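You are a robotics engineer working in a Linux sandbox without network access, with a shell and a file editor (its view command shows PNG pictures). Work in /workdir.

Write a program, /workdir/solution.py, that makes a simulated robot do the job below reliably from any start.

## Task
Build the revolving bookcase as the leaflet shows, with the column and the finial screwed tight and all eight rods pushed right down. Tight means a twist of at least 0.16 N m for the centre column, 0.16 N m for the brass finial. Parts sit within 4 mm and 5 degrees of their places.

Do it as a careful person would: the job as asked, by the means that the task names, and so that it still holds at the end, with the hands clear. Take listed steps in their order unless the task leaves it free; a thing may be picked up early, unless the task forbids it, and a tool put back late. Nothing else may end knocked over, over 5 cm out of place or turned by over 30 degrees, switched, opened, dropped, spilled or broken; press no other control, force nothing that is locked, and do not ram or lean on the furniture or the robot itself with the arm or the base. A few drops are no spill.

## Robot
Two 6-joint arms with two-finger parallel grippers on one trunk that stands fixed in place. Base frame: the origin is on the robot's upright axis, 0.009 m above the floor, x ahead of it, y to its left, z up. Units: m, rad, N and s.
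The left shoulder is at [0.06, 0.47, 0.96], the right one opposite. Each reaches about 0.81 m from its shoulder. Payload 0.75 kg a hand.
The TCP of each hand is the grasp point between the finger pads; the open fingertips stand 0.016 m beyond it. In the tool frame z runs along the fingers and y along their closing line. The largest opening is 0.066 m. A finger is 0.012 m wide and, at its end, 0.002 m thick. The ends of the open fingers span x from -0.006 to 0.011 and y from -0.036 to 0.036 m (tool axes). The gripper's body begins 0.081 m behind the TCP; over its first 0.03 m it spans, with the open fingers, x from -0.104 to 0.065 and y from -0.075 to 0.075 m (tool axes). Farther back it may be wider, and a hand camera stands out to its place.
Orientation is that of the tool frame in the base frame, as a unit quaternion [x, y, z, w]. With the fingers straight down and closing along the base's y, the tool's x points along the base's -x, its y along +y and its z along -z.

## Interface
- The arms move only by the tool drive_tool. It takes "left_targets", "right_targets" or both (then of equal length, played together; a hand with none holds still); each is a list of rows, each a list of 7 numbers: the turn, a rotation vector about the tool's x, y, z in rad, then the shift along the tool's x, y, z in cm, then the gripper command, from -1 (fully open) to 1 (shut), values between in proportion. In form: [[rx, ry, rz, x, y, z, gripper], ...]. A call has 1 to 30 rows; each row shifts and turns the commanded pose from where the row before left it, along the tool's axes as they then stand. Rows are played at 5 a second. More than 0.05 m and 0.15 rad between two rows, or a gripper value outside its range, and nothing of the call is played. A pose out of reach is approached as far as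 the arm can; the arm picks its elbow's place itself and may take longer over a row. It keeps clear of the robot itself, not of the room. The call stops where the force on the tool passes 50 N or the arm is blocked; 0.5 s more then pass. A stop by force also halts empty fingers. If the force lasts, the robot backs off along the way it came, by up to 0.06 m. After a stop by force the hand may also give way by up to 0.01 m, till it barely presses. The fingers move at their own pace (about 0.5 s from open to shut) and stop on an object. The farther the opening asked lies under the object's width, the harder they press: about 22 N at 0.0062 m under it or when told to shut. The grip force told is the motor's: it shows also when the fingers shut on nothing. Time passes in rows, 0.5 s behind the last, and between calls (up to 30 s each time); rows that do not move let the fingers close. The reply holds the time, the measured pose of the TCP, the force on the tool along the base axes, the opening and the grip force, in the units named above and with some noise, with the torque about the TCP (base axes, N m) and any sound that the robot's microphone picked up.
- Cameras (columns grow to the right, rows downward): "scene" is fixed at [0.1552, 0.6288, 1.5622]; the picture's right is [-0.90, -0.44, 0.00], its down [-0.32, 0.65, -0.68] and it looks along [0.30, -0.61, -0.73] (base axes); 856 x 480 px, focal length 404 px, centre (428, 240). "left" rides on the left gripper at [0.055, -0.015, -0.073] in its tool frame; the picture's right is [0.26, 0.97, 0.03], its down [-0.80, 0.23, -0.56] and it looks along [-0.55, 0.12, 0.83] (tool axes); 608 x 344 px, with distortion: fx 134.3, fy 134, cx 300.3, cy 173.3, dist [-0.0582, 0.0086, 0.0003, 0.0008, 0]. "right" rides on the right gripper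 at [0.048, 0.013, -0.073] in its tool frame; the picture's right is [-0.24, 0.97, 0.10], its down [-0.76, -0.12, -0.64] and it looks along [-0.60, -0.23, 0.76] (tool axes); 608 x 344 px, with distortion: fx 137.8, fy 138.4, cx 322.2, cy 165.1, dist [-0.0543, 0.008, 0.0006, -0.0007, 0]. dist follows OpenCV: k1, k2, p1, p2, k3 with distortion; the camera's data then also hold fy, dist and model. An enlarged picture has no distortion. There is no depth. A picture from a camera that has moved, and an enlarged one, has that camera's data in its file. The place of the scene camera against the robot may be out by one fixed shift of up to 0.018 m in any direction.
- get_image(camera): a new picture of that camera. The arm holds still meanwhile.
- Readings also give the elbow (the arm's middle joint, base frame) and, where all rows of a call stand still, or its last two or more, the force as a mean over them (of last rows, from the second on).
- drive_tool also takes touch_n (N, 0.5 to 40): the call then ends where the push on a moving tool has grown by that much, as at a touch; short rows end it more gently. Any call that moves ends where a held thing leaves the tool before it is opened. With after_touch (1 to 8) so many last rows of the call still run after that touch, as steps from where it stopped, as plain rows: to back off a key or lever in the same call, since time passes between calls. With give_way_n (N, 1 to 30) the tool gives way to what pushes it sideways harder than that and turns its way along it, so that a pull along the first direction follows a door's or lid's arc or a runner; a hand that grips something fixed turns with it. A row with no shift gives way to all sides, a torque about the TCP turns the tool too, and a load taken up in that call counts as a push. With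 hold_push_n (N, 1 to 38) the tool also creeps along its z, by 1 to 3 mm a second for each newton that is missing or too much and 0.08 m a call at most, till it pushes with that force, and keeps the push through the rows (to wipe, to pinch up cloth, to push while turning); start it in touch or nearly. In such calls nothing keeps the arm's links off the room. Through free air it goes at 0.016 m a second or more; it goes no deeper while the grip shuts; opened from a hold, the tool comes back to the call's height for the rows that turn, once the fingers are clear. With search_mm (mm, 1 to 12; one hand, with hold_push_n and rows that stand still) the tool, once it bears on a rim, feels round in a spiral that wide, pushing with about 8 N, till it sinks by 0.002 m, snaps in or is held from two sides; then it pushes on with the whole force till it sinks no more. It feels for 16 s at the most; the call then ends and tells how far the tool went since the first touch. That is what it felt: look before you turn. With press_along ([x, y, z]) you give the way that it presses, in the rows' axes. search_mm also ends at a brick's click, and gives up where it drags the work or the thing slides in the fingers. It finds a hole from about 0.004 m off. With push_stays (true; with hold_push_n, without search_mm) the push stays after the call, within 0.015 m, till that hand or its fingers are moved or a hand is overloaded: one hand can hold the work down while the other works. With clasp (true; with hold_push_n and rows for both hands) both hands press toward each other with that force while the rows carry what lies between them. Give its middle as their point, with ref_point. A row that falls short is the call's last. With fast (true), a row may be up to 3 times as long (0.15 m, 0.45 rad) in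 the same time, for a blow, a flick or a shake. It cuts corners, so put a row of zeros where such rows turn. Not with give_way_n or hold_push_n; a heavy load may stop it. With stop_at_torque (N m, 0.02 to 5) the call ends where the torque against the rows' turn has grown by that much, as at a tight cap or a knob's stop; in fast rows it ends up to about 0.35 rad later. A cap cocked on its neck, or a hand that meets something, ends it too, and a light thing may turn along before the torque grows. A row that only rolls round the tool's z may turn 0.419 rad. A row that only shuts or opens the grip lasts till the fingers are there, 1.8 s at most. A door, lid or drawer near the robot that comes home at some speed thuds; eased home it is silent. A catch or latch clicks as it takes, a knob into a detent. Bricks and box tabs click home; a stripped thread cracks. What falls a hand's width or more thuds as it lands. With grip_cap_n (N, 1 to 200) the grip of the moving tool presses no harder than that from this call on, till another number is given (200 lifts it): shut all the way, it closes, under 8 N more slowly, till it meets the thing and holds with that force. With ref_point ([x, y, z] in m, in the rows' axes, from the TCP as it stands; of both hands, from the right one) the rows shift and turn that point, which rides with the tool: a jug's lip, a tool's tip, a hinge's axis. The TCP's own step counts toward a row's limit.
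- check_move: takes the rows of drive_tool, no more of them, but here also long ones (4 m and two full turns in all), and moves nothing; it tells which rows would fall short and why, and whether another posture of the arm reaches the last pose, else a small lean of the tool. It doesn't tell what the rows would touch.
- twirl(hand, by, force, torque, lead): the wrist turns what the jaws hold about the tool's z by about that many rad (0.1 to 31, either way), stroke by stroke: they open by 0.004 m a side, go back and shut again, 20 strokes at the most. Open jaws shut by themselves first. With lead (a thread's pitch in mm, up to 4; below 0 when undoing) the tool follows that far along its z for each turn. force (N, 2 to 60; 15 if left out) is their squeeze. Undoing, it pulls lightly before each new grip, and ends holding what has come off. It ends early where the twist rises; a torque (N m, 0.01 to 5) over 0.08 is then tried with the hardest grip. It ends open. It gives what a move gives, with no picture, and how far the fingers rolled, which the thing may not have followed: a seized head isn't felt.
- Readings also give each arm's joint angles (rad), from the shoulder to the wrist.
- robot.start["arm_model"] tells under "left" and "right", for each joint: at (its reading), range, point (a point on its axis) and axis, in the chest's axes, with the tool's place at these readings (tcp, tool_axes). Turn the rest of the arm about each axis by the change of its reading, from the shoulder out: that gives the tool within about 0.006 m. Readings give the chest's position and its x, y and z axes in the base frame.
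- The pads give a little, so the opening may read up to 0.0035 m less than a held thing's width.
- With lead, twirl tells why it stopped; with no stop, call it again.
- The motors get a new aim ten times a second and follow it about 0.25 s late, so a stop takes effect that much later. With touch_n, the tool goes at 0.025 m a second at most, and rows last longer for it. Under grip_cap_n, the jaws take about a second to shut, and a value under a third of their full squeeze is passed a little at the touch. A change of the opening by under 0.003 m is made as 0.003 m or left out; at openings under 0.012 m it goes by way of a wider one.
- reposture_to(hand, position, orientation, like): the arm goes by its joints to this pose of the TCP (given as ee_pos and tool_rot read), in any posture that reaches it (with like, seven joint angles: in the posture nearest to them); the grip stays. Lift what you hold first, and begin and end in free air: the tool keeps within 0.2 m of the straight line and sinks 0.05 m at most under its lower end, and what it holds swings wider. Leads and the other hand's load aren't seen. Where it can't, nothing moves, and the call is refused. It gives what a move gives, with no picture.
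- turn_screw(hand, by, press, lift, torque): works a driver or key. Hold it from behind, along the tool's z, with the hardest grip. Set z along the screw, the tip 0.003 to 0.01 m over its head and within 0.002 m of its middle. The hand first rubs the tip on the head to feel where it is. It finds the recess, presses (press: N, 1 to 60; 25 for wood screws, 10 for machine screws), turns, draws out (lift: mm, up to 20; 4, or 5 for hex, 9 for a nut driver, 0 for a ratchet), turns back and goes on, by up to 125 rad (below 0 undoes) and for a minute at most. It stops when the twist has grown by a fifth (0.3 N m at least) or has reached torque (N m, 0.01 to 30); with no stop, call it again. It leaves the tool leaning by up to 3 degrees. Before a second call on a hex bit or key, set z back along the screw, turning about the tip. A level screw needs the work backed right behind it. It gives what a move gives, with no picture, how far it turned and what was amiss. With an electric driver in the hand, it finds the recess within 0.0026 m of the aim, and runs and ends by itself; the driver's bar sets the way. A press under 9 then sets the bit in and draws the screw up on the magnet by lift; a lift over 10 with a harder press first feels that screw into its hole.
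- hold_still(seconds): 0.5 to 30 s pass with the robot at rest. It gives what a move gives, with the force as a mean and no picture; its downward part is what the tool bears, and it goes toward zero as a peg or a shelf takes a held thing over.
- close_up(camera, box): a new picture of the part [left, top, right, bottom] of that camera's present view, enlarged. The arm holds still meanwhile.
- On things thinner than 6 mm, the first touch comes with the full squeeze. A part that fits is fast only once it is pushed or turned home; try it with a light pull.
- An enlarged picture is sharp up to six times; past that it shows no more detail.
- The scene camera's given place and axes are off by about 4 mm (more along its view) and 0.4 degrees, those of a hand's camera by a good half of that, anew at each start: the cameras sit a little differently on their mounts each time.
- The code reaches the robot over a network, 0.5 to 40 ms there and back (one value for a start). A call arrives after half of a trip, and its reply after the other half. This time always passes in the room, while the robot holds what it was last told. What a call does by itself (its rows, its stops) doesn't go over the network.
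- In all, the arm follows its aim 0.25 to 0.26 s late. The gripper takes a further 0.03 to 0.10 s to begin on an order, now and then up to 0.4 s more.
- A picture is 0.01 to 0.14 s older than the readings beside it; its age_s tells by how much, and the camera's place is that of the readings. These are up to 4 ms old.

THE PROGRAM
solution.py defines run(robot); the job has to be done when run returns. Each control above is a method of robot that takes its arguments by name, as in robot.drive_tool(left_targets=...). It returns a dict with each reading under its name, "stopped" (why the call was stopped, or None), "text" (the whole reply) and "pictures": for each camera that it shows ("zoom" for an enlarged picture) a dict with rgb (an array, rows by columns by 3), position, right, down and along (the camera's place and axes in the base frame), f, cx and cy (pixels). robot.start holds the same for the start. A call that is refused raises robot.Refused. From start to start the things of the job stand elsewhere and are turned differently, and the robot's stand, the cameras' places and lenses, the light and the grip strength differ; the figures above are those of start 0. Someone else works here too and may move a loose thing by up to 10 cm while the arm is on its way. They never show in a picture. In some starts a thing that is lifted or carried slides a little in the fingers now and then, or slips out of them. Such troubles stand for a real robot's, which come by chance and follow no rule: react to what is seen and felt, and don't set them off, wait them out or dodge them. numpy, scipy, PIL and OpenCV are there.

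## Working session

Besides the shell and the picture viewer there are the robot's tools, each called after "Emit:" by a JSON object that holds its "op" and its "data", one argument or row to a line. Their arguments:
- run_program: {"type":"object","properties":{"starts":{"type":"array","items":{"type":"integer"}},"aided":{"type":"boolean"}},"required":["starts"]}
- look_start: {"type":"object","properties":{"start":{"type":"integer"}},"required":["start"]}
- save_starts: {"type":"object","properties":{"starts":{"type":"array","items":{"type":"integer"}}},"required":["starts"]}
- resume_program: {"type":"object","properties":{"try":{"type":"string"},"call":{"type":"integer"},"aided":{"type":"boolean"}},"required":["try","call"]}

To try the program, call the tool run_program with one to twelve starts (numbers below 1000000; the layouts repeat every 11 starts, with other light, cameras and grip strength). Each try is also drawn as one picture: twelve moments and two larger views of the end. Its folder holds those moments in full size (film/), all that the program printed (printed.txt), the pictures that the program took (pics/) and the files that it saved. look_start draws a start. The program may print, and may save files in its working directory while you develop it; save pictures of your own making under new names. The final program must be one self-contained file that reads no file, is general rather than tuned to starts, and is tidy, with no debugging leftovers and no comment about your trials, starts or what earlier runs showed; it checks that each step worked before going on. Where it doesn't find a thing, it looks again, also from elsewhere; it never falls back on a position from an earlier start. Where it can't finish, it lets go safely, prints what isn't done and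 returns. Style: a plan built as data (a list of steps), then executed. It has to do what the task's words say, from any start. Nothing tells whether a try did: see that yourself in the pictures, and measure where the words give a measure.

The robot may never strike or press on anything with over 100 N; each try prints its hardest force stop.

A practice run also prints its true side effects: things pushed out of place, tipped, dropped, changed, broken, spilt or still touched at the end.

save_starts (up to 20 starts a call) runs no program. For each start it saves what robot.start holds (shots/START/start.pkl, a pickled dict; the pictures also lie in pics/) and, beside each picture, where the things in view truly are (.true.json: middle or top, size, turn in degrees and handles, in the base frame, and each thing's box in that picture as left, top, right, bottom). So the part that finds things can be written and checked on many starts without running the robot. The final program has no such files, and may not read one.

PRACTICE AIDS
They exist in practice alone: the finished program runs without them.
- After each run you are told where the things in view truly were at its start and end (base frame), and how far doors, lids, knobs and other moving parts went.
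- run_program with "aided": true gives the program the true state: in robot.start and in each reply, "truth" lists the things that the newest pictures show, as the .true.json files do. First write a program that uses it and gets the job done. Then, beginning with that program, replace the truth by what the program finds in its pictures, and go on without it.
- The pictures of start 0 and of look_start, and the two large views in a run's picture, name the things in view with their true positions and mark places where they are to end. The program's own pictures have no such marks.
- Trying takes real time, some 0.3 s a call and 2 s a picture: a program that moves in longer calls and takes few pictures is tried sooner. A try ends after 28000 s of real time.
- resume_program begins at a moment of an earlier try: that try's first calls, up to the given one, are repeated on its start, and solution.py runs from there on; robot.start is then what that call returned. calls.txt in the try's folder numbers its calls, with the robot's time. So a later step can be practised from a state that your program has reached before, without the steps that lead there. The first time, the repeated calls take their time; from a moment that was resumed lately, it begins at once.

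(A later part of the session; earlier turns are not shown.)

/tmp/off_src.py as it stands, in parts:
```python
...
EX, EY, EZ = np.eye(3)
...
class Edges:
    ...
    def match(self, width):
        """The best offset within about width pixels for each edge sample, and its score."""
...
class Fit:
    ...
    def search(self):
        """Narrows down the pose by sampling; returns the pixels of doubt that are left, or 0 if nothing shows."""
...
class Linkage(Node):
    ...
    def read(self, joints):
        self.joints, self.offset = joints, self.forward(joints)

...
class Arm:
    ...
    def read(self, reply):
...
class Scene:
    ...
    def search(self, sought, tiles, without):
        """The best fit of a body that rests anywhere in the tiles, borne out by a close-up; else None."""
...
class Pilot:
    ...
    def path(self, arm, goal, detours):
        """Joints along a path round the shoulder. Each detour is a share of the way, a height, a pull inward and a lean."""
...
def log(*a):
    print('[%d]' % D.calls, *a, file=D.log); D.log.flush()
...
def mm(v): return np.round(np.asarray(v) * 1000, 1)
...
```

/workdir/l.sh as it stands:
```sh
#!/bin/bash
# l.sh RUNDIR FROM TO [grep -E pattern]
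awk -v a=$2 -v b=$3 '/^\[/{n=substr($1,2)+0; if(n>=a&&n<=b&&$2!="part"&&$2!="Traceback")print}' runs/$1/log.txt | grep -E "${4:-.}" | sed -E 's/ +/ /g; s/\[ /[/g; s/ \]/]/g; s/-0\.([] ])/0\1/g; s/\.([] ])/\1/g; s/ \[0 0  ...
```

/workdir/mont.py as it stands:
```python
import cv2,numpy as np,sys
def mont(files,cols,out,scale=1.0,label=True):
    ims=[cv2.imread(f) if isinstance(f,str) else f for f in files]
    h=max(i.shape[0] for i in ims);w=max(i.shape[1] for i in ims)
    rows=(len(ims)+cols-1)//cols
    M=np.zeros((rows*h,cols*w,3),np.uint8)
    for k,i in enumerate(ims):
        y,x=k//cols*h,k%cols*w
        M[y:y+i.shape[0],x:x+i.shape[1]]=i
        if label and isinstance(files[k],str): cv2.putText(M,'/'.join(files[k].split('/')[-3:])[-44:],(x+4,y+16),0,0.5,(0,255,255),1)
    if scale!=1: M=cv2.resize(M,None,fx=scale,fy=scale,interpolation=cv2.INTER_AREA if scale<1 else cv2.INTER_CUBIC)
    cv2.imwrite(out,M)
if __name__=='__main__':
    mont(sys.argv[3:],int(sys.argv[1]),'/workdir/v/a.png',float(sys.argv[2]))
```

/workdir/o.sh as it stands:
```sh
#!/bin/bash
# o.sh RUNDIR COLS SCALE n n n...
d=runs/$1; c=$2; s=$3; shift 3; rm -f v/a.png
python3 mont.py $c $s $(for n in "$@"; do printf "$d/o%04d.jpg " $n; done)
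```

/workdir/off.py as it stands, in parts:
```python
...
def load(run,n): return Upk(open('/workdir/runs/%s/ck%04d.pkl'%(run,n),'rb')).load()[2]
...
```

View /workdir/v/a.png

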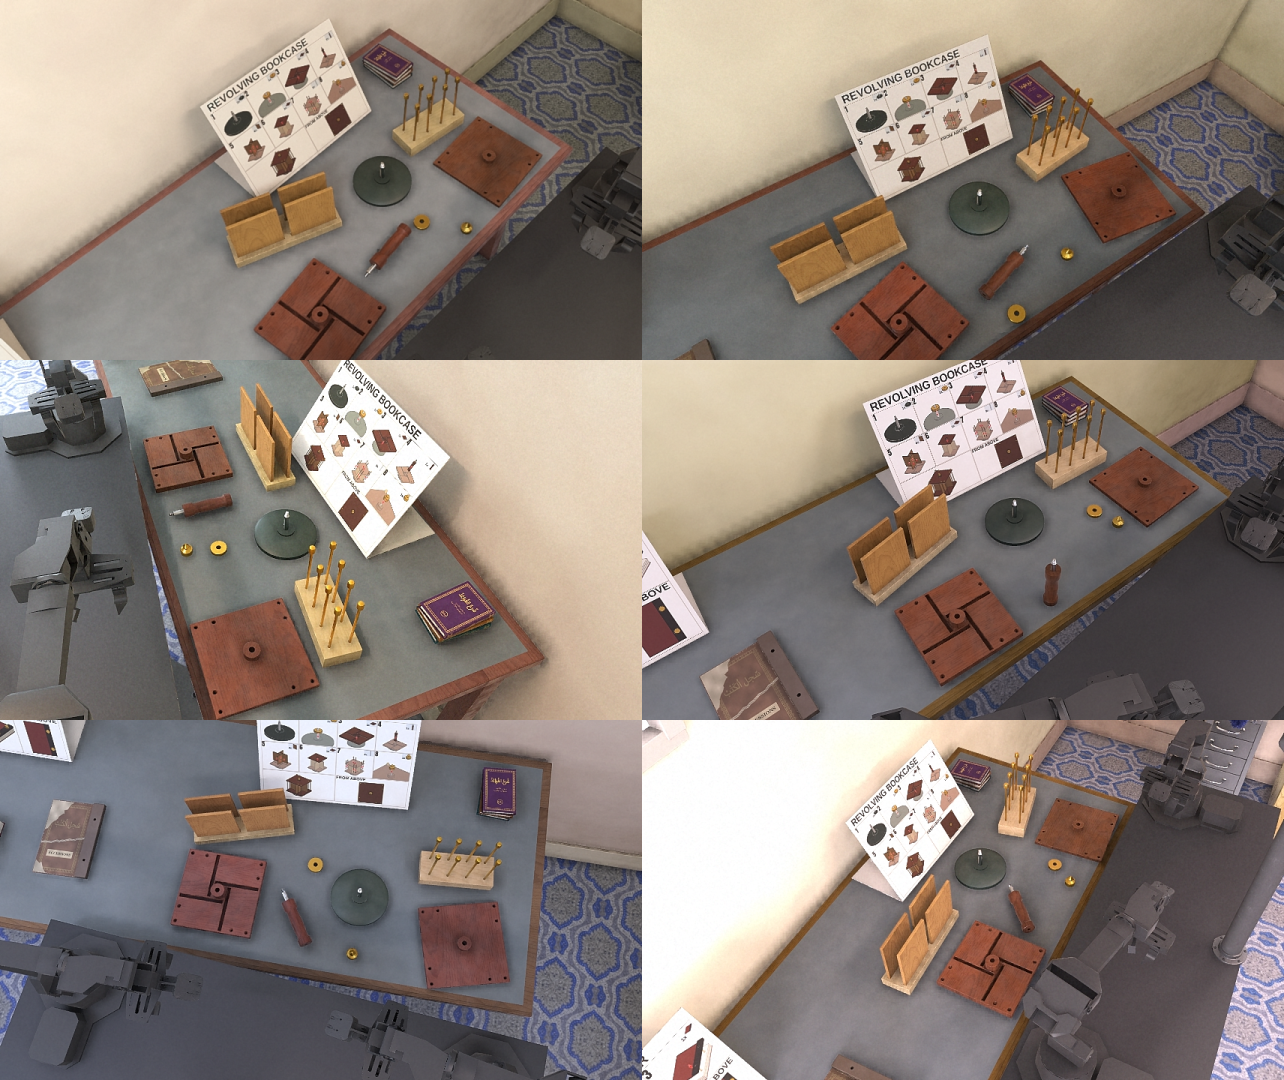

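```bash
cd /workdir && for s in 101 102 106 107; do echo == $s; grep -n -B7 "SETBACK stopped" runs/029_start$s/log.txt | grep -vE "obs" | sed -E 's/ +/ /g' | cut -c1-200; done; ls runs/029_start101/film | tr '\n' ' '
```

```text
== 101
736-[893] trim 1 off [-0.7 -0. -1.4]
737-[894] jaws right 36.7 moved [ 0.4 -0.1 0.1] F [-2.9 0.8 1. ]
738-[895] glide right [ 390. -455.6 812.6] miss [ 2.3 -0.4 2.8] [-0.3 -0.6 0.1] F [-0.3 0.2 -7.3] w 36.7 
742-[900] ! drive_tool {} ['stopped in row 20 (right hand): the held thing left the tool; the commanded pose is now the measured one']
743:[900] SETBACK stopped in row 20 (right hand): the held thing left the tool; the commanded pose is now the measured one send <- follow <- travel <- bring <- stack <- stack_board <- act
== 102
248-[285] trim 2 off [0.2 0.3 0. ]
249-[286] jaws left 35.4 moved [-0.3 0.1 -0.7] F [-0.2 1.1 2.8]
250-[287] glide left [353.3 252.7 824.3] miss [ 2.4 -2.8 3.4] [-0.2 -0.5 0. ] F [-0. 0.2 -5.9] w 35.4 
254-[291] ! drive_tool {} ['stopped in row 5 (left hand): the held thing left the tool; the commanded pose is now the measured one']
255:[291] SETBACK stopped in row 5 (left hand): the held thing left the tool; the commanded pose is now the measured one send <- follow <- travel <- bring <- stack <- stack_board <- act
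--
473-[583] glide left [336.6 25.3 930.1] miss [-0.2 0.8 -1.4] [ 0.4 0.4 -0. ] F [-3. 4.7 -0.8] w 61.5 
474-[584] trim 1 off [-0. -0.7 -0.4]
475-[585] jaws left 32.8 moved [-0.8 -0.2 0. ] F [-3.5 5. 3.7]
476-[586] press [0. 0.8] moved [-7.2 -3. -0.2] F [-6.2 1.9 -4.5] twist 0.12
477-[587] ! drive_tool {} ['stopped in row 15 (left hand): the held thing left the tool; the commanded pose is now the measured one']
478:[587] SETBACK stopped in row 15 (left hand): the held thing left the tool; the commanded pose is now the measured one send <- press <- wind <- tighten <- screw <- act
== 106
655-[772] trim 2 off [0.1 0.4 0.4]
656-[773] jaws right 38.5 moved [-0.4 -0.2 -0.1] F [1.9 0.2 2.6]
657-[774] glide right [ 303.1 -295.2 816.9] miss [1.1 1.3 2.4] [ 0.2 -0.1 -0.3] F [-0.7 -0.4 -8.3] w 39.6 
661-[778] ! drive_tool {} ['stopped in row 7 (right hand): the held thing left the tool; the commanded pose is now the measured one']
662:[778] SETBACK stopped in row 7 (right hand): the held thing left the tool; the commanded pose is now the measured one send <- follow <- travel <- bring <- stack <- stack_board <- act
--
1044-[1258] glide right [ 563.3 -399.2 977.6] miss [ 0.3 -0.2 1.6] [-0.3 -0.4 0.1] F [ 0.7 -0.2 1.3] w 33.7 
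1046-[1260] glide right [ 563.1 -399.2 946.7] miss [-1.5 -0.4 0. ] [-0.1 -0.2 0. ] F [ 0.5 -0.2 1.6] w 33.7 
1048-[1262] trim 1 off [ 0.1 0.2 -0.7]
1049-[1263] jaws right 13.6 moved [-0.2 -0. -0.3] F [ 1. -0.1 3.2]
1050-[1264] ! drive_tool {} ['stopped in row 11 (right hand): the held thing left the tool; the commanded pose is now the measured one']
1051:[1264] SETBACK stopped in row 11 (right hand): the held thing left the tool; the commanded pose is now the measured one send <- follow <- glide <- settle <- take <- fetch <- fetch_for <- thread_r
== 107
444-[503] trim 1 off [-0.3 0.5 -0.8]
445-[504] jaws left 7.2 moved [ 0.5 -0.1 0.2] F [-3.7 0.6 0.1]
446-[505] glide left [522.3 367.2 939.9] miss [1.9 0.9 5. ] [ 0.2 -0.5 0.2] F [ 0.1 0. -3.6] w 7.2 
450-[509] ! drive_tool {} ['heard: thud', 'stopped in row 27 (left hand): the held thing left the tool; the commanded pose is now the measured one']
451:[509] SETBACK stopped in row 27 (left hand): the held thing left the tool; the commanded pose is now the measured one send <- follow <- travel <- bring <- slot_partition <- act
00_0s.png 01_58s.png 02_117s.png 03_206s.png 04_331s.png 05_521s.png 06_713s.png 07_932s.png 08_1153s.png 09_1423s.png 10_1765s.png 11_2124s.png 
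```

View /workdir/runs/029_start101/film.png

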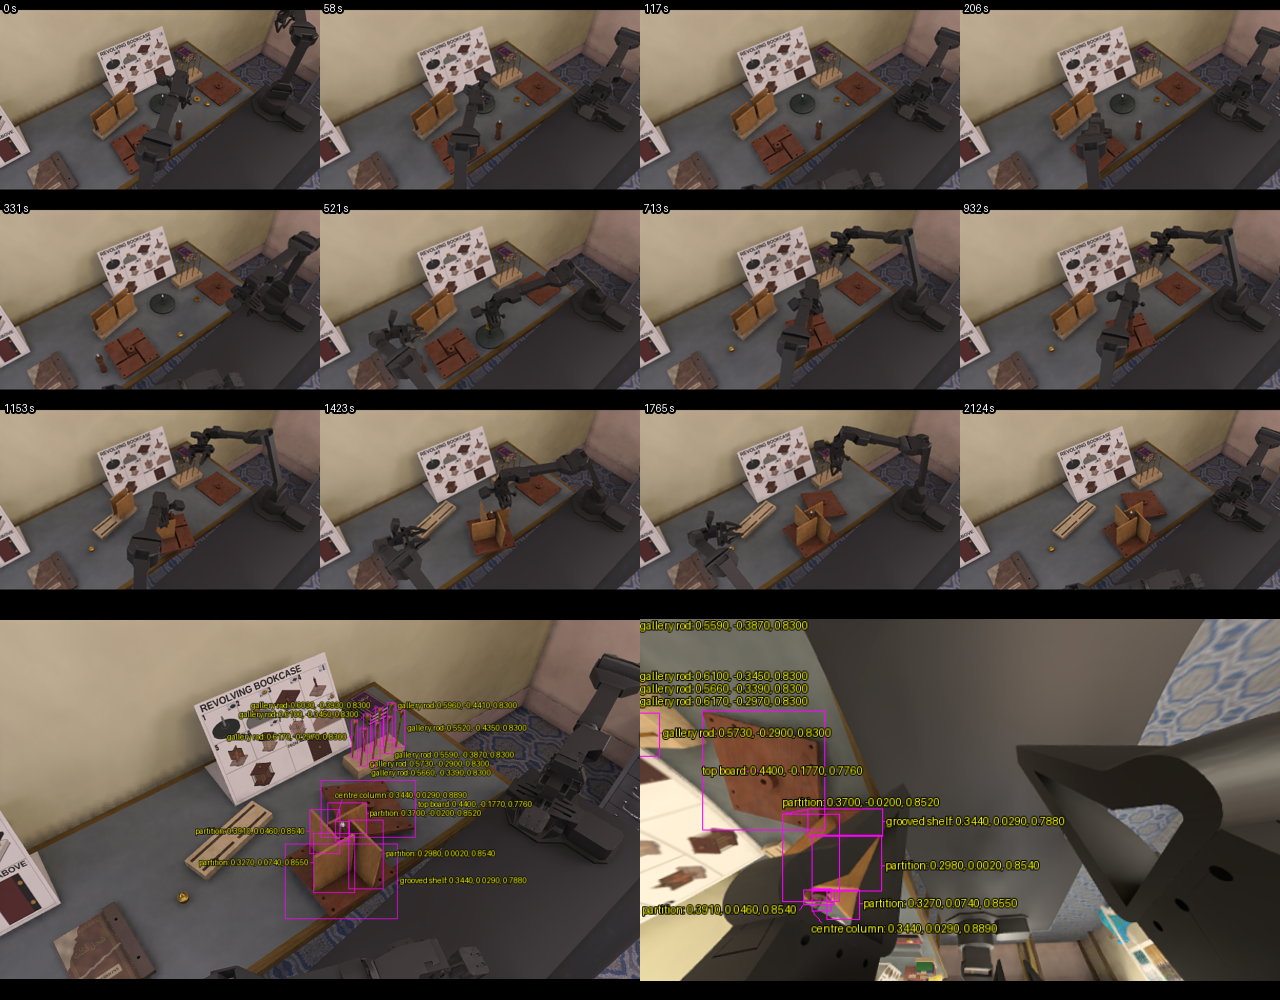

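```bash
cd /workdir && cat > /tmp/t.py <<'E'
import sys; sys.path.insert(0,'/workdir')
from off import *
for s,n in ((101,900),(102,291),(106,778),(106,1264),(107,509)):
    r='029_start%d'%s;job=load(r,n)
    for a in job.scene.arms:
        if a.load: print(s,a.load.kind,'tool',mm(a.tool.place),'part',mm(a.load.place-job.scene.height*EZ),'home',mm(job.hands.origin[0].place-job.scene.height*EZ),'w',mm(a.width),'F',a.force)
    L=open('runs/%s/calls.txt'%r).read().split('\n')
    print('\n'.join(l[:110] for l in L[n-8:n+1] if 'drive' in l))
E
timeout 200 python3 /tmp/t.py; ./l.sh 029_start107 505 560 "STEP|SETB|take|search|partition|rack"
```

```text
101 top tool [ 358.5    2.  1054. ] part [358.7   1.8 291.7] home [ 390.2 -453.8    0.1] w 0.0 F [0.7 2.3 0.1]
893 1490.1 s drive_tool
894 1491.6 s drive_tool
895 1495.6 s drive_tool
899 1502.6 s drive_tool
900 1507.5 s drive_tool
102 shelf tool [351.6 255.1 885.7] part [348.8 256.2 111.7] home [350.6 253.6   0.1] w 0.0 F [-0.1 -0.5  0.8]
284 466.5 s drive_tool
285 467.8 s drive_tool
286 469.3 s drive_tool
287 473.2 s drive_tool
291 475.6 s drive_tool
292 476.5 s drive_tool
106 top tool [ 319.4 -280.7  909.6] part [ 321.5 -279.5  140.8] home [ 302.2 -294.1    0.1] w 0.0 F [ 0.2  0.2 -0.2]
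771 1294.2 s drive_tool
772 1295.6 s drive_tool
773 1297.1 s drive_tool
774 1301.1 s drive_tool
778 1308.3 s drive_tool
106 rod tool [ 561.8 -398.7  968.8] part [ 565.3 -393.7   33.5] home [ 567.  -395.     6.6] w 0.0 F [-0.7 -0.6 -1.4]
1258 1931.4 s drive_tool
1260 1933.8 s drive_tool
1262 1935.2 s drive_tool
1263 1936.8 s drive_tool
1264 1939.4 s drive_tool
107 partition tool [ 340.8  308.9 1068.7] part [370.6 294.4 186.7] home [522.4 367.5   5.5] w 0.0 F [-1.3  2.  -0.7]
503 894.3 s drive_tool
504 895.8 s drive_tool
505 899.6 s drive_tool
509 909.8 s drive_tool
510 910.7 s drive_tool
[506] obs left partition .81 (.66 n71 s2.9) (.81 n81 s2.9) [-12.8 9.9 -3.5] [3.2 5.3 .5]
[507] obs scene partition .83 (.76 n207 s5.8) (.83 n207 s2.8) [5.7 -1.1 .7] [-.2 -2.5 .7]
[508] obs right partition .60 (.11 n154 s.3) (.60 n134 s2.0) [7.4 -7.6 1.5] [-3 -2.9 -1]
[509] SETBACK stopped in row 27 (left hand): the held thing left the tool; the commanded pose is now the measured one send <- follow <- travel <- bring <- slot_partition 
[517] obs scene partition .17 (.17 n241 s3.9) (.17 n286 s1.4)
[518] obs left partition .71 (.27 n101 s3.7) (.71 n96 s3.4) [43.9 3.5 -.2] [.3 .4 -5.1]
[518] STEP 8 partition 1 in its groove t 916 cpu 33
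[518] take partition [566.3 371 742.9] left .86 dir [-17 0 -98] [-.7 0 147.5]
[520] obs left partition .57 (.57 n84 s4.0) (.49 n101 s1.1) [3.1 -.6 -.3] [.2 -.2 3.9]
[522] obs left partition .58 (.58 n92 s.7) (.47 n106 s.6) [-.4 -.2 .1] [0 .2 .1]
[524] obs left partition .59 (.59 n97 s.4) (.67 n95 s.7) [0 0 .1] [0 0 .1]
[530] obs left partition .75 (.75 n115 s2.6) (.76 n114 s1.2) [-2.7 8.2 -.8] [3 1 .9]
[531] obs scene partition .75 (.61 n214 s4.5) (.75 n218 s4.9) [-7.8 2.5 -1.9] [.6 3.1 1.7]
[532] obs right partition .08 (.08 n150 s.7) (.26 n135 s1.8)
[539] obs left partition .97 (.15 n125 s1.3) (.97 n79 s2.5) [14.5 1.2 1.5] [1.1 -5.1 -3.2]
[540] obs scene partition .99 (.99 n74 s2.2) [-.2 -.5 2.3] [.1 -.1 .3]
[541] obs right partition .95 (.95 n145 s2.1) [0 0 .6] [-.1 0 .3]
[549] obs left partition .86 (.86 n76 s1.3) [-.8 .7 .2] [.3 .3 -.3]
[550] obs scene partition .91 (.91 n23 s.7) [0 -.1 0]
[551] obs right partition .71 (.71 n137 s2.6) (.76 n138 s1.5) [.7 -.3 -.2] [-.1 -.2 .2]
```

```bash
cd /workdir && python3 mont.py 2 .75 $(ls runs/029_start107/film/*.png | sed -n '7,12p')
```

```text
(no output)
```

View /workdir/v/a.png

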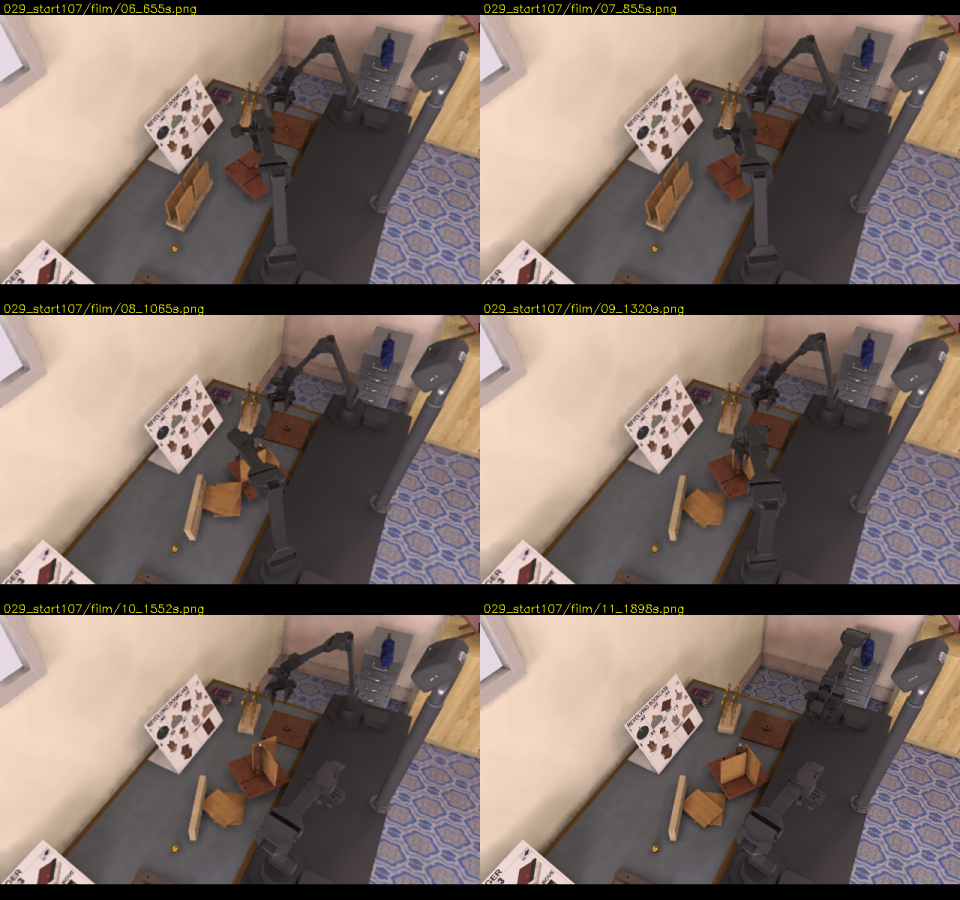

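```bash
cd /workdir && ./l.sh 029_start107 490 509 | cut -c1-130; ./o.sh 029_start107 3 .55 502 506 507 508 517 518 524 531 532
```

```text
[491] jaws left 61.9 moved [-.1 0 0] F [1.1 -2 .2]
[492] glide left [328.9 34.8 1014.9] miss [.1 .2 -2.4] [.1 .2 -.7] F [-2.9 4.8 -2.1] w 61.9 
[494] obs scene shelf .89 (.89 n355 s3.0) [1 -.8 0] [0 0 -4.5]
[494] obs right shelf .82 (.82 n186 s1.2) [.4 -.3 0]
[495] obs left column .79 (.79 n256 s1.4) [.3 -.3 1.7]
[495] examined column [.1 -.1 77.6] tilt .1
[495] STEP 8 partition 1 in its groove t 879 cpu 28
[495] take partition [522.2 368.2 743.3] left .65 dir [-17 0 -98] [-.7 0 147.5]
[497] travel left [521.8 367.5 940.8] miss [1.4 .3 5] q [-8 24 81 -12 74 83] cpu .0
[498] obs left partition .75 (.75 n93 s.8) [.2 -.4 -.2]
[499] glide left [521.8 367.1 925.6] miss [-.2 .3 -.9] [.2 0 -.2] F [1.1 .3 1.4] w 31.9 
[500] obs left partition .70 (.70 n96 s.8) (.26 n99 s1.1) [.1 -.2 0]
[501] glide left [521.9 367 894.6] miss [0 1.1 -1] [-.1 0 -.1] F [.9 .1 1.2] w 31.9 
[502] obs left partition .64 (.64 n103 s1.3) (.33 n95 s1.0) [0 -.2 -.1]
[503] trim 1 off [-.3 .5 -.8]
[504] jaws left 7.2 moved [.5 -.1 .2] F [-3.7 .6 .1]
[505] glide left [522.3 367.2 939.9] miss [1.9 .9 5] [.2 -.5 .2] F [.1 0 -3.6] w 7.2 
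[506] obs left partition .81 (.66 n71 s2.9) (.81 n81 s2.9) [-12.8 9.9 -3.5] [3.2 5.3 .5]
[507] obs scene partition .83 (.76 n207 s5.8) (.83 n207 s2.8) [5.7 -1.1 .7] [-.2 -2.5 .7]
[508] obs right partition .60 (.11 n154 s.3) (.60 n134 s2.0) [7.4 -7.6 1.5] [-3 -2.9 -1]
[509] ! drive_tool {} ['heard: thud', 'stopped in row 27 (left hand): the held thing left the tool; the commanded pose is now the 
[509] SETBACK stopped in row 27 (left hand): the held thing left the tool; the commanded pose is now the measured one send <- foll
```

View /workdir/v/a.png

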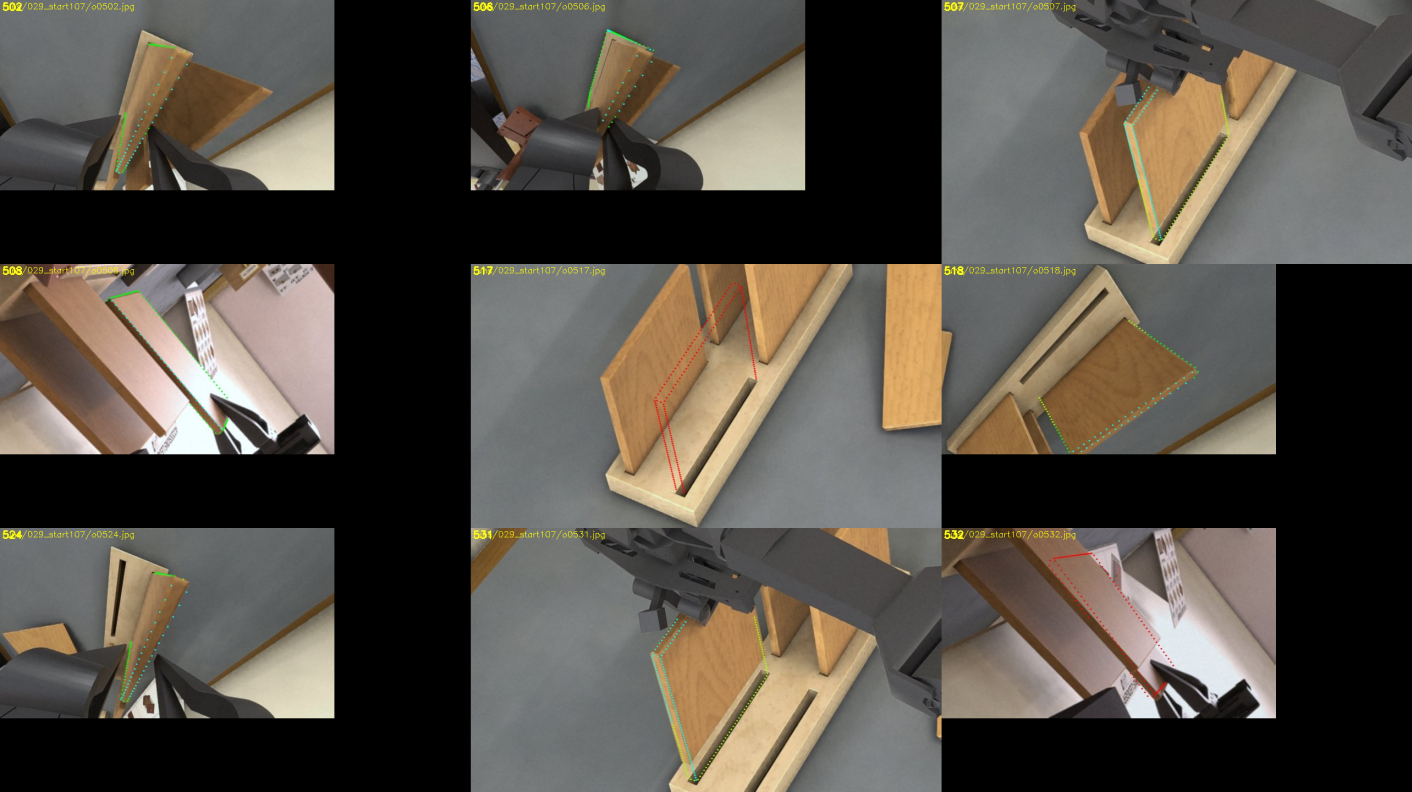

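```bash
cd /workdir && cat > slides.py <<'E'
import re,sys,glob,numpy as np
for d in sorted(glob.glob('/workdir/runs/%s_start*'%sys.argv[1])):
    out=[];cur=None;held=False
    for l in open(d+'/log.txt'):
        m=re.match(r'\[(\d+)\]\s+take (\w+)',l)
        if m: cur=m.group(2);held=False;continue
        m=re.match(r'\[(\d+)\]\s+jaws \w+ ([\d.]+)',l)
        if m: held=cur and not held
        m=re.match(r'\[(\d+)\]\s+obs (\w+) (\w+) .*\) \[(.*?)\] \[(.*?)\]',l)
        if m and held and m.group(3)==cur:
            v=np.array(m.group(4).split(),float);a=np.array(m.group(5).split(),float)
            if abs(v[2])>2.5: out.append('%s@%s %.0f(%.0f°)'%(cur[:4],m.group(1),v[2],np.hypot(*a[:2])))
        if 'SETBACK stopped' in l: out.append('OUT %s@%s'%(cur,l.split(']')[0][1:]));held=False
    print(d[-8:],'; '.join(out))
E
python3 slides.py 029; python3 slides.py 028;  python3 slides.py 025
```

```text
start100 part@502 -6(5°); part@504 3(2°); part@511 3(7°); rod@1153 -4(4°); rod@1347 -3(3°)
start101 part@689 -4(4°); part@690 3(6°); OUT top@900
start102 OUT shelf@291; OUT column@587; top@947 -8(1°)
start103 
start104 
start105 
start106 shel@289 -6(0°); OUT top@778; rod@1082 -3(0°); OUT rod@1264
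start107 part@506 -4(6°); OUT partition@509
start108 
start109 
start110 
_start99 part@529 -4(5°); rod@943 -6(5°); rod@949 3(2°)
_start11 rod@1918 3(1°)
_start11 
_start13 
_start16 
5_start6 
```

```bash
cd /workdir && n=$(grep "STEP 14" runs/029_start102/log.txt | head -1 | tr -d '[' | cut -d']' -f1); ./l.sh 029_start102 $n $((n+130)) | grep -vE "obs (scene|left|right) (shelf|top)" | cut -c1-130 | tail -52
```

```text
[1038] glide right [235.9 -13.6 972.9] miss [-.4 .2 2.8] [.3 .1 .2] F [2 3.3 -.1] w 11.9 
[1042] obs right rod .63 (.63 n24 s.2) (.61 n21 s.2)
[1043] obs scene rod hidden (.00 n0 s.0)
[1044] obs left rod hidden (.00 n0 s.0)
[1049] sink True {'swinging': True} miss [-.4 1.5 0] push -0 [1, 1, 1, 2, 5] F [.6 .9 4.9]
[1051] obs right rod .57 (.34 n14 s.3) (.57 n14 s.5) [-.4 .5 -1.3] [.2 .1 -.2]
[1052] obs scene rod hidden (.00 n0 s.0)
[1053] obs left rod hidden (.00 n0 s.0)
[1053] shortfall -3.2
[1054] press [8] moved [.3 .1 -1.4] F [1.6 .3 9.3] twist .0
[1056] obs right rod hidden (.53 n9 s.1)
[1057] obs scene rod hidden (.00 n0 s.0)
[1058] obs left rod hidden (.00 n0 s.0)
[1059] obs right rod hidden (.53 n9 s.1)
[1060] obs scene rod hidden (.00 n0 s.0)
[1061] obs left rod hidden (.00 n0 s.0)
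[1061] SETBACK the rod is not as it was in the fingers sight <- shortfall <- insert_rod <- act
[1065] skew -.7
[1067] glide right [236.5 -13.3 971.3] miss [-.4 1.4 2.4] [.1 .1 0] F [-.2 0 -2.7] w 11.9 
[1071] skew -1.0
[1071] STEP 14 rod 1 pushed down t 1567 cpu 55
[1072] glide right [235.7 -12.6 974.3] miss [1.8 .1 0] [.1 -.2 -.3] F [.4 .1 -2.5] w 11.9 
[1073] glide right [235.7 -12.6 974.3] miss [-.5 1.2 -.4] [.2 0 0] F [.8 2.8 -.3] w 11.9 
[1077] obs right rod .68 (.41 n15 s.4) (.68 n20 s.2) [-.4 1.7 -.1] [.5 .1 -.2]
[1078] obs scene rod hidden (.00 n0 s.0)
[1079] obs left rod hidden (.00 n0 s.0)
[1084] sink True {'swinging': True} miss [2.3 1 -.5] push -0 [0, 0, 0, 1, 1] F [-.6 -1.6 .9]
[1086] obs right rod hidden (.22 n8 s.2)
[1087] obs scene rod hidden (.00 n0 s.0)
[1088] obs left rod hidden (.00 n0 s.0)
[1089] obs right rod hidden (.39 n8 s.2)
[1090] obs scene rod hidden (.00 n0 s.0)
[1091] obs left rod hidden (.00 n0 s.0)
[1091] SETBACK the rod is not as it was in the fingers sight <- shortfall <- plunge <- insert_rod <- act
[1095] skew -.6
[1097] glide right [235.6 -12.7 974.4] miss [-.7 -1.3 0] [-.2 .2 0] F [-.1 0 -2.5] w 11.9 
[1101] skew -.2
[1101] STEP 14 rod 1 pushed down t 1585 cpu 56
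[1102] glide right [235.6 -12.7 974.4] miss [.7 .3 -.6] [.1 0 -.1] F [2.7 4 -.2] w 11.9 
[1106] obs right rod .53 (.53 n14 s.3) (.53 n14 s.6)
[1107] obs scene rod hidden (.00 n0 s.0)
[1108] obs left rod hidden (.00 n0 s.0)
[1109] obs right rod .53 (.53 n14 s.3) (.11 n24 s1.0)
[1110] obs scene rod hidden (.00 n0 s.0)
[1111] obs left rod hidden (.00 n0 s.0)
[1111] SETBACK the rod is not as it was in the fingers sight <- plunge <- insert_rod <- act
[1115] skew -.2
[1117] glide right [235.1 -12.4 989] miss [.4 -.4 .6] [-.2 .1 -.1] F [-.1 -.3 -2.1] w 11.9 
[1121] skew .2
[1121] STEP 14 rod 1 pushed down t 1591 cpu 58
[1122] glide right [235.6 -12.8 974.4] miss [1 -.6 -.7] [-.1 -.3 -.2] F [.3 .5 .9] w 11.9 
[1126] obs right rod hidden (.49 n13 s.3)
```

```bash
cd /workdir && ./o.sh 029_start102 3 .55 1042 1043 1044 1039 1040 1041; grep -E "travel left" runs/029_start102/log.txt | tail -3 | sed -E 's/ +/ /g'; for s in 99 100 102 103 106 108 110; do python3 - $s <<'E'
import re,sys
s=sys.argv[1];L=open('/workdir/runs/029_start%s/log.txt'%s).read().split('\n');out=[]
for i,l in enumerate(L):
    if 'press [8' in l: out.append('/'.join(re.search(r' n(\d+)',x).group(1) if ' n' in x and re.search(r' n(\d+)',x) else '-' for x in L[i+1:i+4]))
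print(s,out)
E
done
```

```text
[929] travel left [485.9 349.1 900.4] miss [-0.4 0.3 4.8] q [ 6. 54. 70. -63. 113. 108.] cpu 0.0
[997] travel left [354.6 339. 910.4] miss [ 0.8 1.8 -1.7] q [ 7. 31. 113. -58. 100. 130.] cpu 0.0
[1258] travel left [ 80.9 230.9 1020. ] miss [ 0.3 -0.3 5.7] q [-86. -22. 119. 1. 81. 3.] cpu 0.0
99 ['95/141/102', '15/131/42', '125/107/40', '14/137/48', '108/126/53', '14/134/50', '106/125/90', '19/132/0']
100 ['37/0/0', '96/0/42', '18/0/33', '94/0/69', '9/0/30', '90/0/69', '14/0/41', '75/0/71']
102 ['9/0/0']
103 ['93/0/83', '14/0/48', '102/0/83', '12/0/44', '106/0/83', '18/0/51', '102/0/84', '15/0/55']
106 ['27/103/0', '67/143/77', '25/81/11', '68/137/40', '18/94/0', '63/131/37', '13/71/39', '64/131/80']
108 ['20/117/0', '118/0/0', '108/132/0', '12/46/0', '103/130/76', '12/45/47', '108/132/77', '12/45/47']
110 ['107/0/92', '19/0/21', '108/0/93', '11/0/38', '111/0/92', '35/0/43', '109/0/92', '46/0/50']
```

View /workdir/v/a.png

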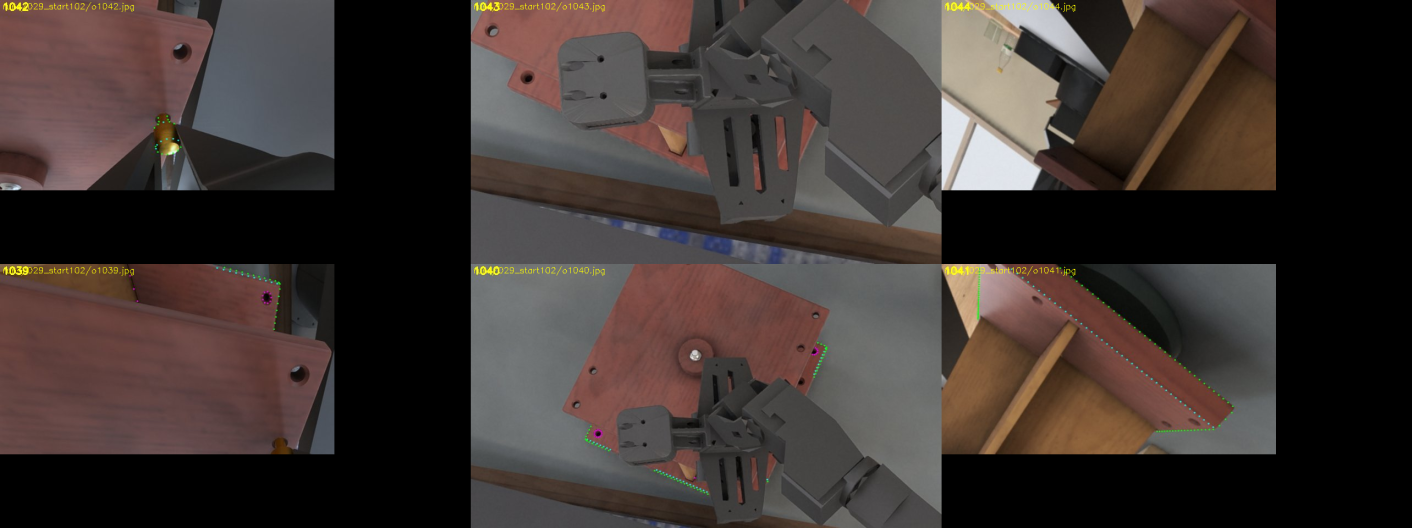

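```bash
cd /workdir && cat > slides.py <<'E'
import re,sys,glob,numpy as np
for d in sorted(glob.glob('/workdir/runs/%s_start*'%sys.argv[1])):
    out=[];cur=None;held=False;z=0;W=[]
    for l in open(d+'/log.txt'):
        m=re.match(r'\[(\d+)\]\s+take (\w+)',l)
        if m: cur=m.group(2);held=False;continue
        m=re.match(r'\[(\d+)\]\s+jaws \w+ ([\d.]+)',l)
        if m and cur and not held: held=True;z=0;n=0;W=[float(m.group(2))];continue
        m=re.search(r' w ([\d.]+)',l)
        if m and held: W.append(float(m.group(1)))
        m=re.match(r'\[(\d+)\]\s+obs (\w+) (\w+) .*\) \[(.*?)\] \[(.*?)\]',l)
        if m and held and m.group(3)==cur: z+=float(m.group(4).split()[2]);n+=1
        if held and ('sink' in l or 'jaws' in l or 'SETBACK stopped' in l):
            if n or 'SETB' in l: out.append('%s %.0f%s%s'%(cur[:2],z,'(w%+.1f)'%(W[-1]-W[0]) if abs(W[-1]-W[0])>.6 else '',' OUT' if 'SETB' in l else ''))
            held=False;cur=None
    print(d[-3:],', '.join(out).replace('-0,','0,'))
E
python3 slides.py 029; python3 slides.py 025; grep -il "left the tool" runs/*/log.txt runs/*/printed.txt | tr '\n' ' '
```

```text
100 co 0, fi 0, ri 1, ri 0, sh 1, co 0, pa 2, pa 0, pa 0, pa 0, to 0, ro 0, ro 0, ro 0, ro 0, ro 0, ro 0, ro 0, ro 0, fi -0
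101 sh 0, co -1, fi -1, fi 0, ri -1, sh 0, co 0, pa 1, pa 1, pa 0, pa 0, to 0 OUT
102 co 0, fi 1, ri 0, sh 0 OUT, sh 0, co 1, pa 0, pa 0, pa 0, pa -1, to -8, ro 1
103 co -1, fi 1, ri 0, sh 0, co -1, pa 0, pa -1, pa 0, pa -1, to 1, ro 0, ro 0, ro 0, ro 1, ro 0, ro 0, ro 1, ro -1, fi 0
104 
105 
106 co -1, fi 0, ri -1, ri -1, sh -6, co 0, pa 0, pa -1, pa 0, pa 0, to -2(w+1.1) OUT, to 0, to -1, ro 0, ro -2, ro -1, ro 0 OUT, ro 0, ro -1, ro 0, ro 0, ro 0, fi 0
107 co 0, fi 1, ri 0, sh 0, co 0, pa -1 OUT, pa 2, pa 1
108 co -1, fi 1, ri -1, ri -1, sh 0, co 0, pa 0, pa 0, pa 0, pa -1, to 0, ro 1, ro 0, ro 1, ro 0, ro 0, ro 0, ro 0, ro 0, fi -0
109 
110 co 1, fi 0, ri 0, ri 0, sh 1, co 0, pa 0, pa 0, pa 0, pa 0, to 0, ro 0, ro 0, ro 0, ro 0, ro -1, ro 0, ro 0, ro 0, fi 1
t99 co 0, fi 1, ri 0, ri -1, sh 1, co 0, pa -1, pa -1, pa 0, pa -1, to 0, ro 0, ro 0, ro 0, ro 0, ro 0, ro 0, ro 0, ro 0, fi 0
t11 co 0, fi 0, ri 0, ri -1, sh 1, co -0
t13 co 0, ri 0, sh 0, co -0
t16 
rt6 
runs/014_start8/log.txt runs/023_start8/log.txt runs/026_start11/log.txt runs/029_start101/log.txt runs/029_start102/log.txt runs/029_start106/log.txt runs/029_start107/log.txt runs/011_start8/printed.txt runs/014_start8/printed.txt runs/023_start8/printed.txt runs/026_start11/printed.txt runs/029_start101/printed.txt runs/029_start102/printed.txt runs/029_start106/printed.txt runs/029_start107/printed.txt 
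```

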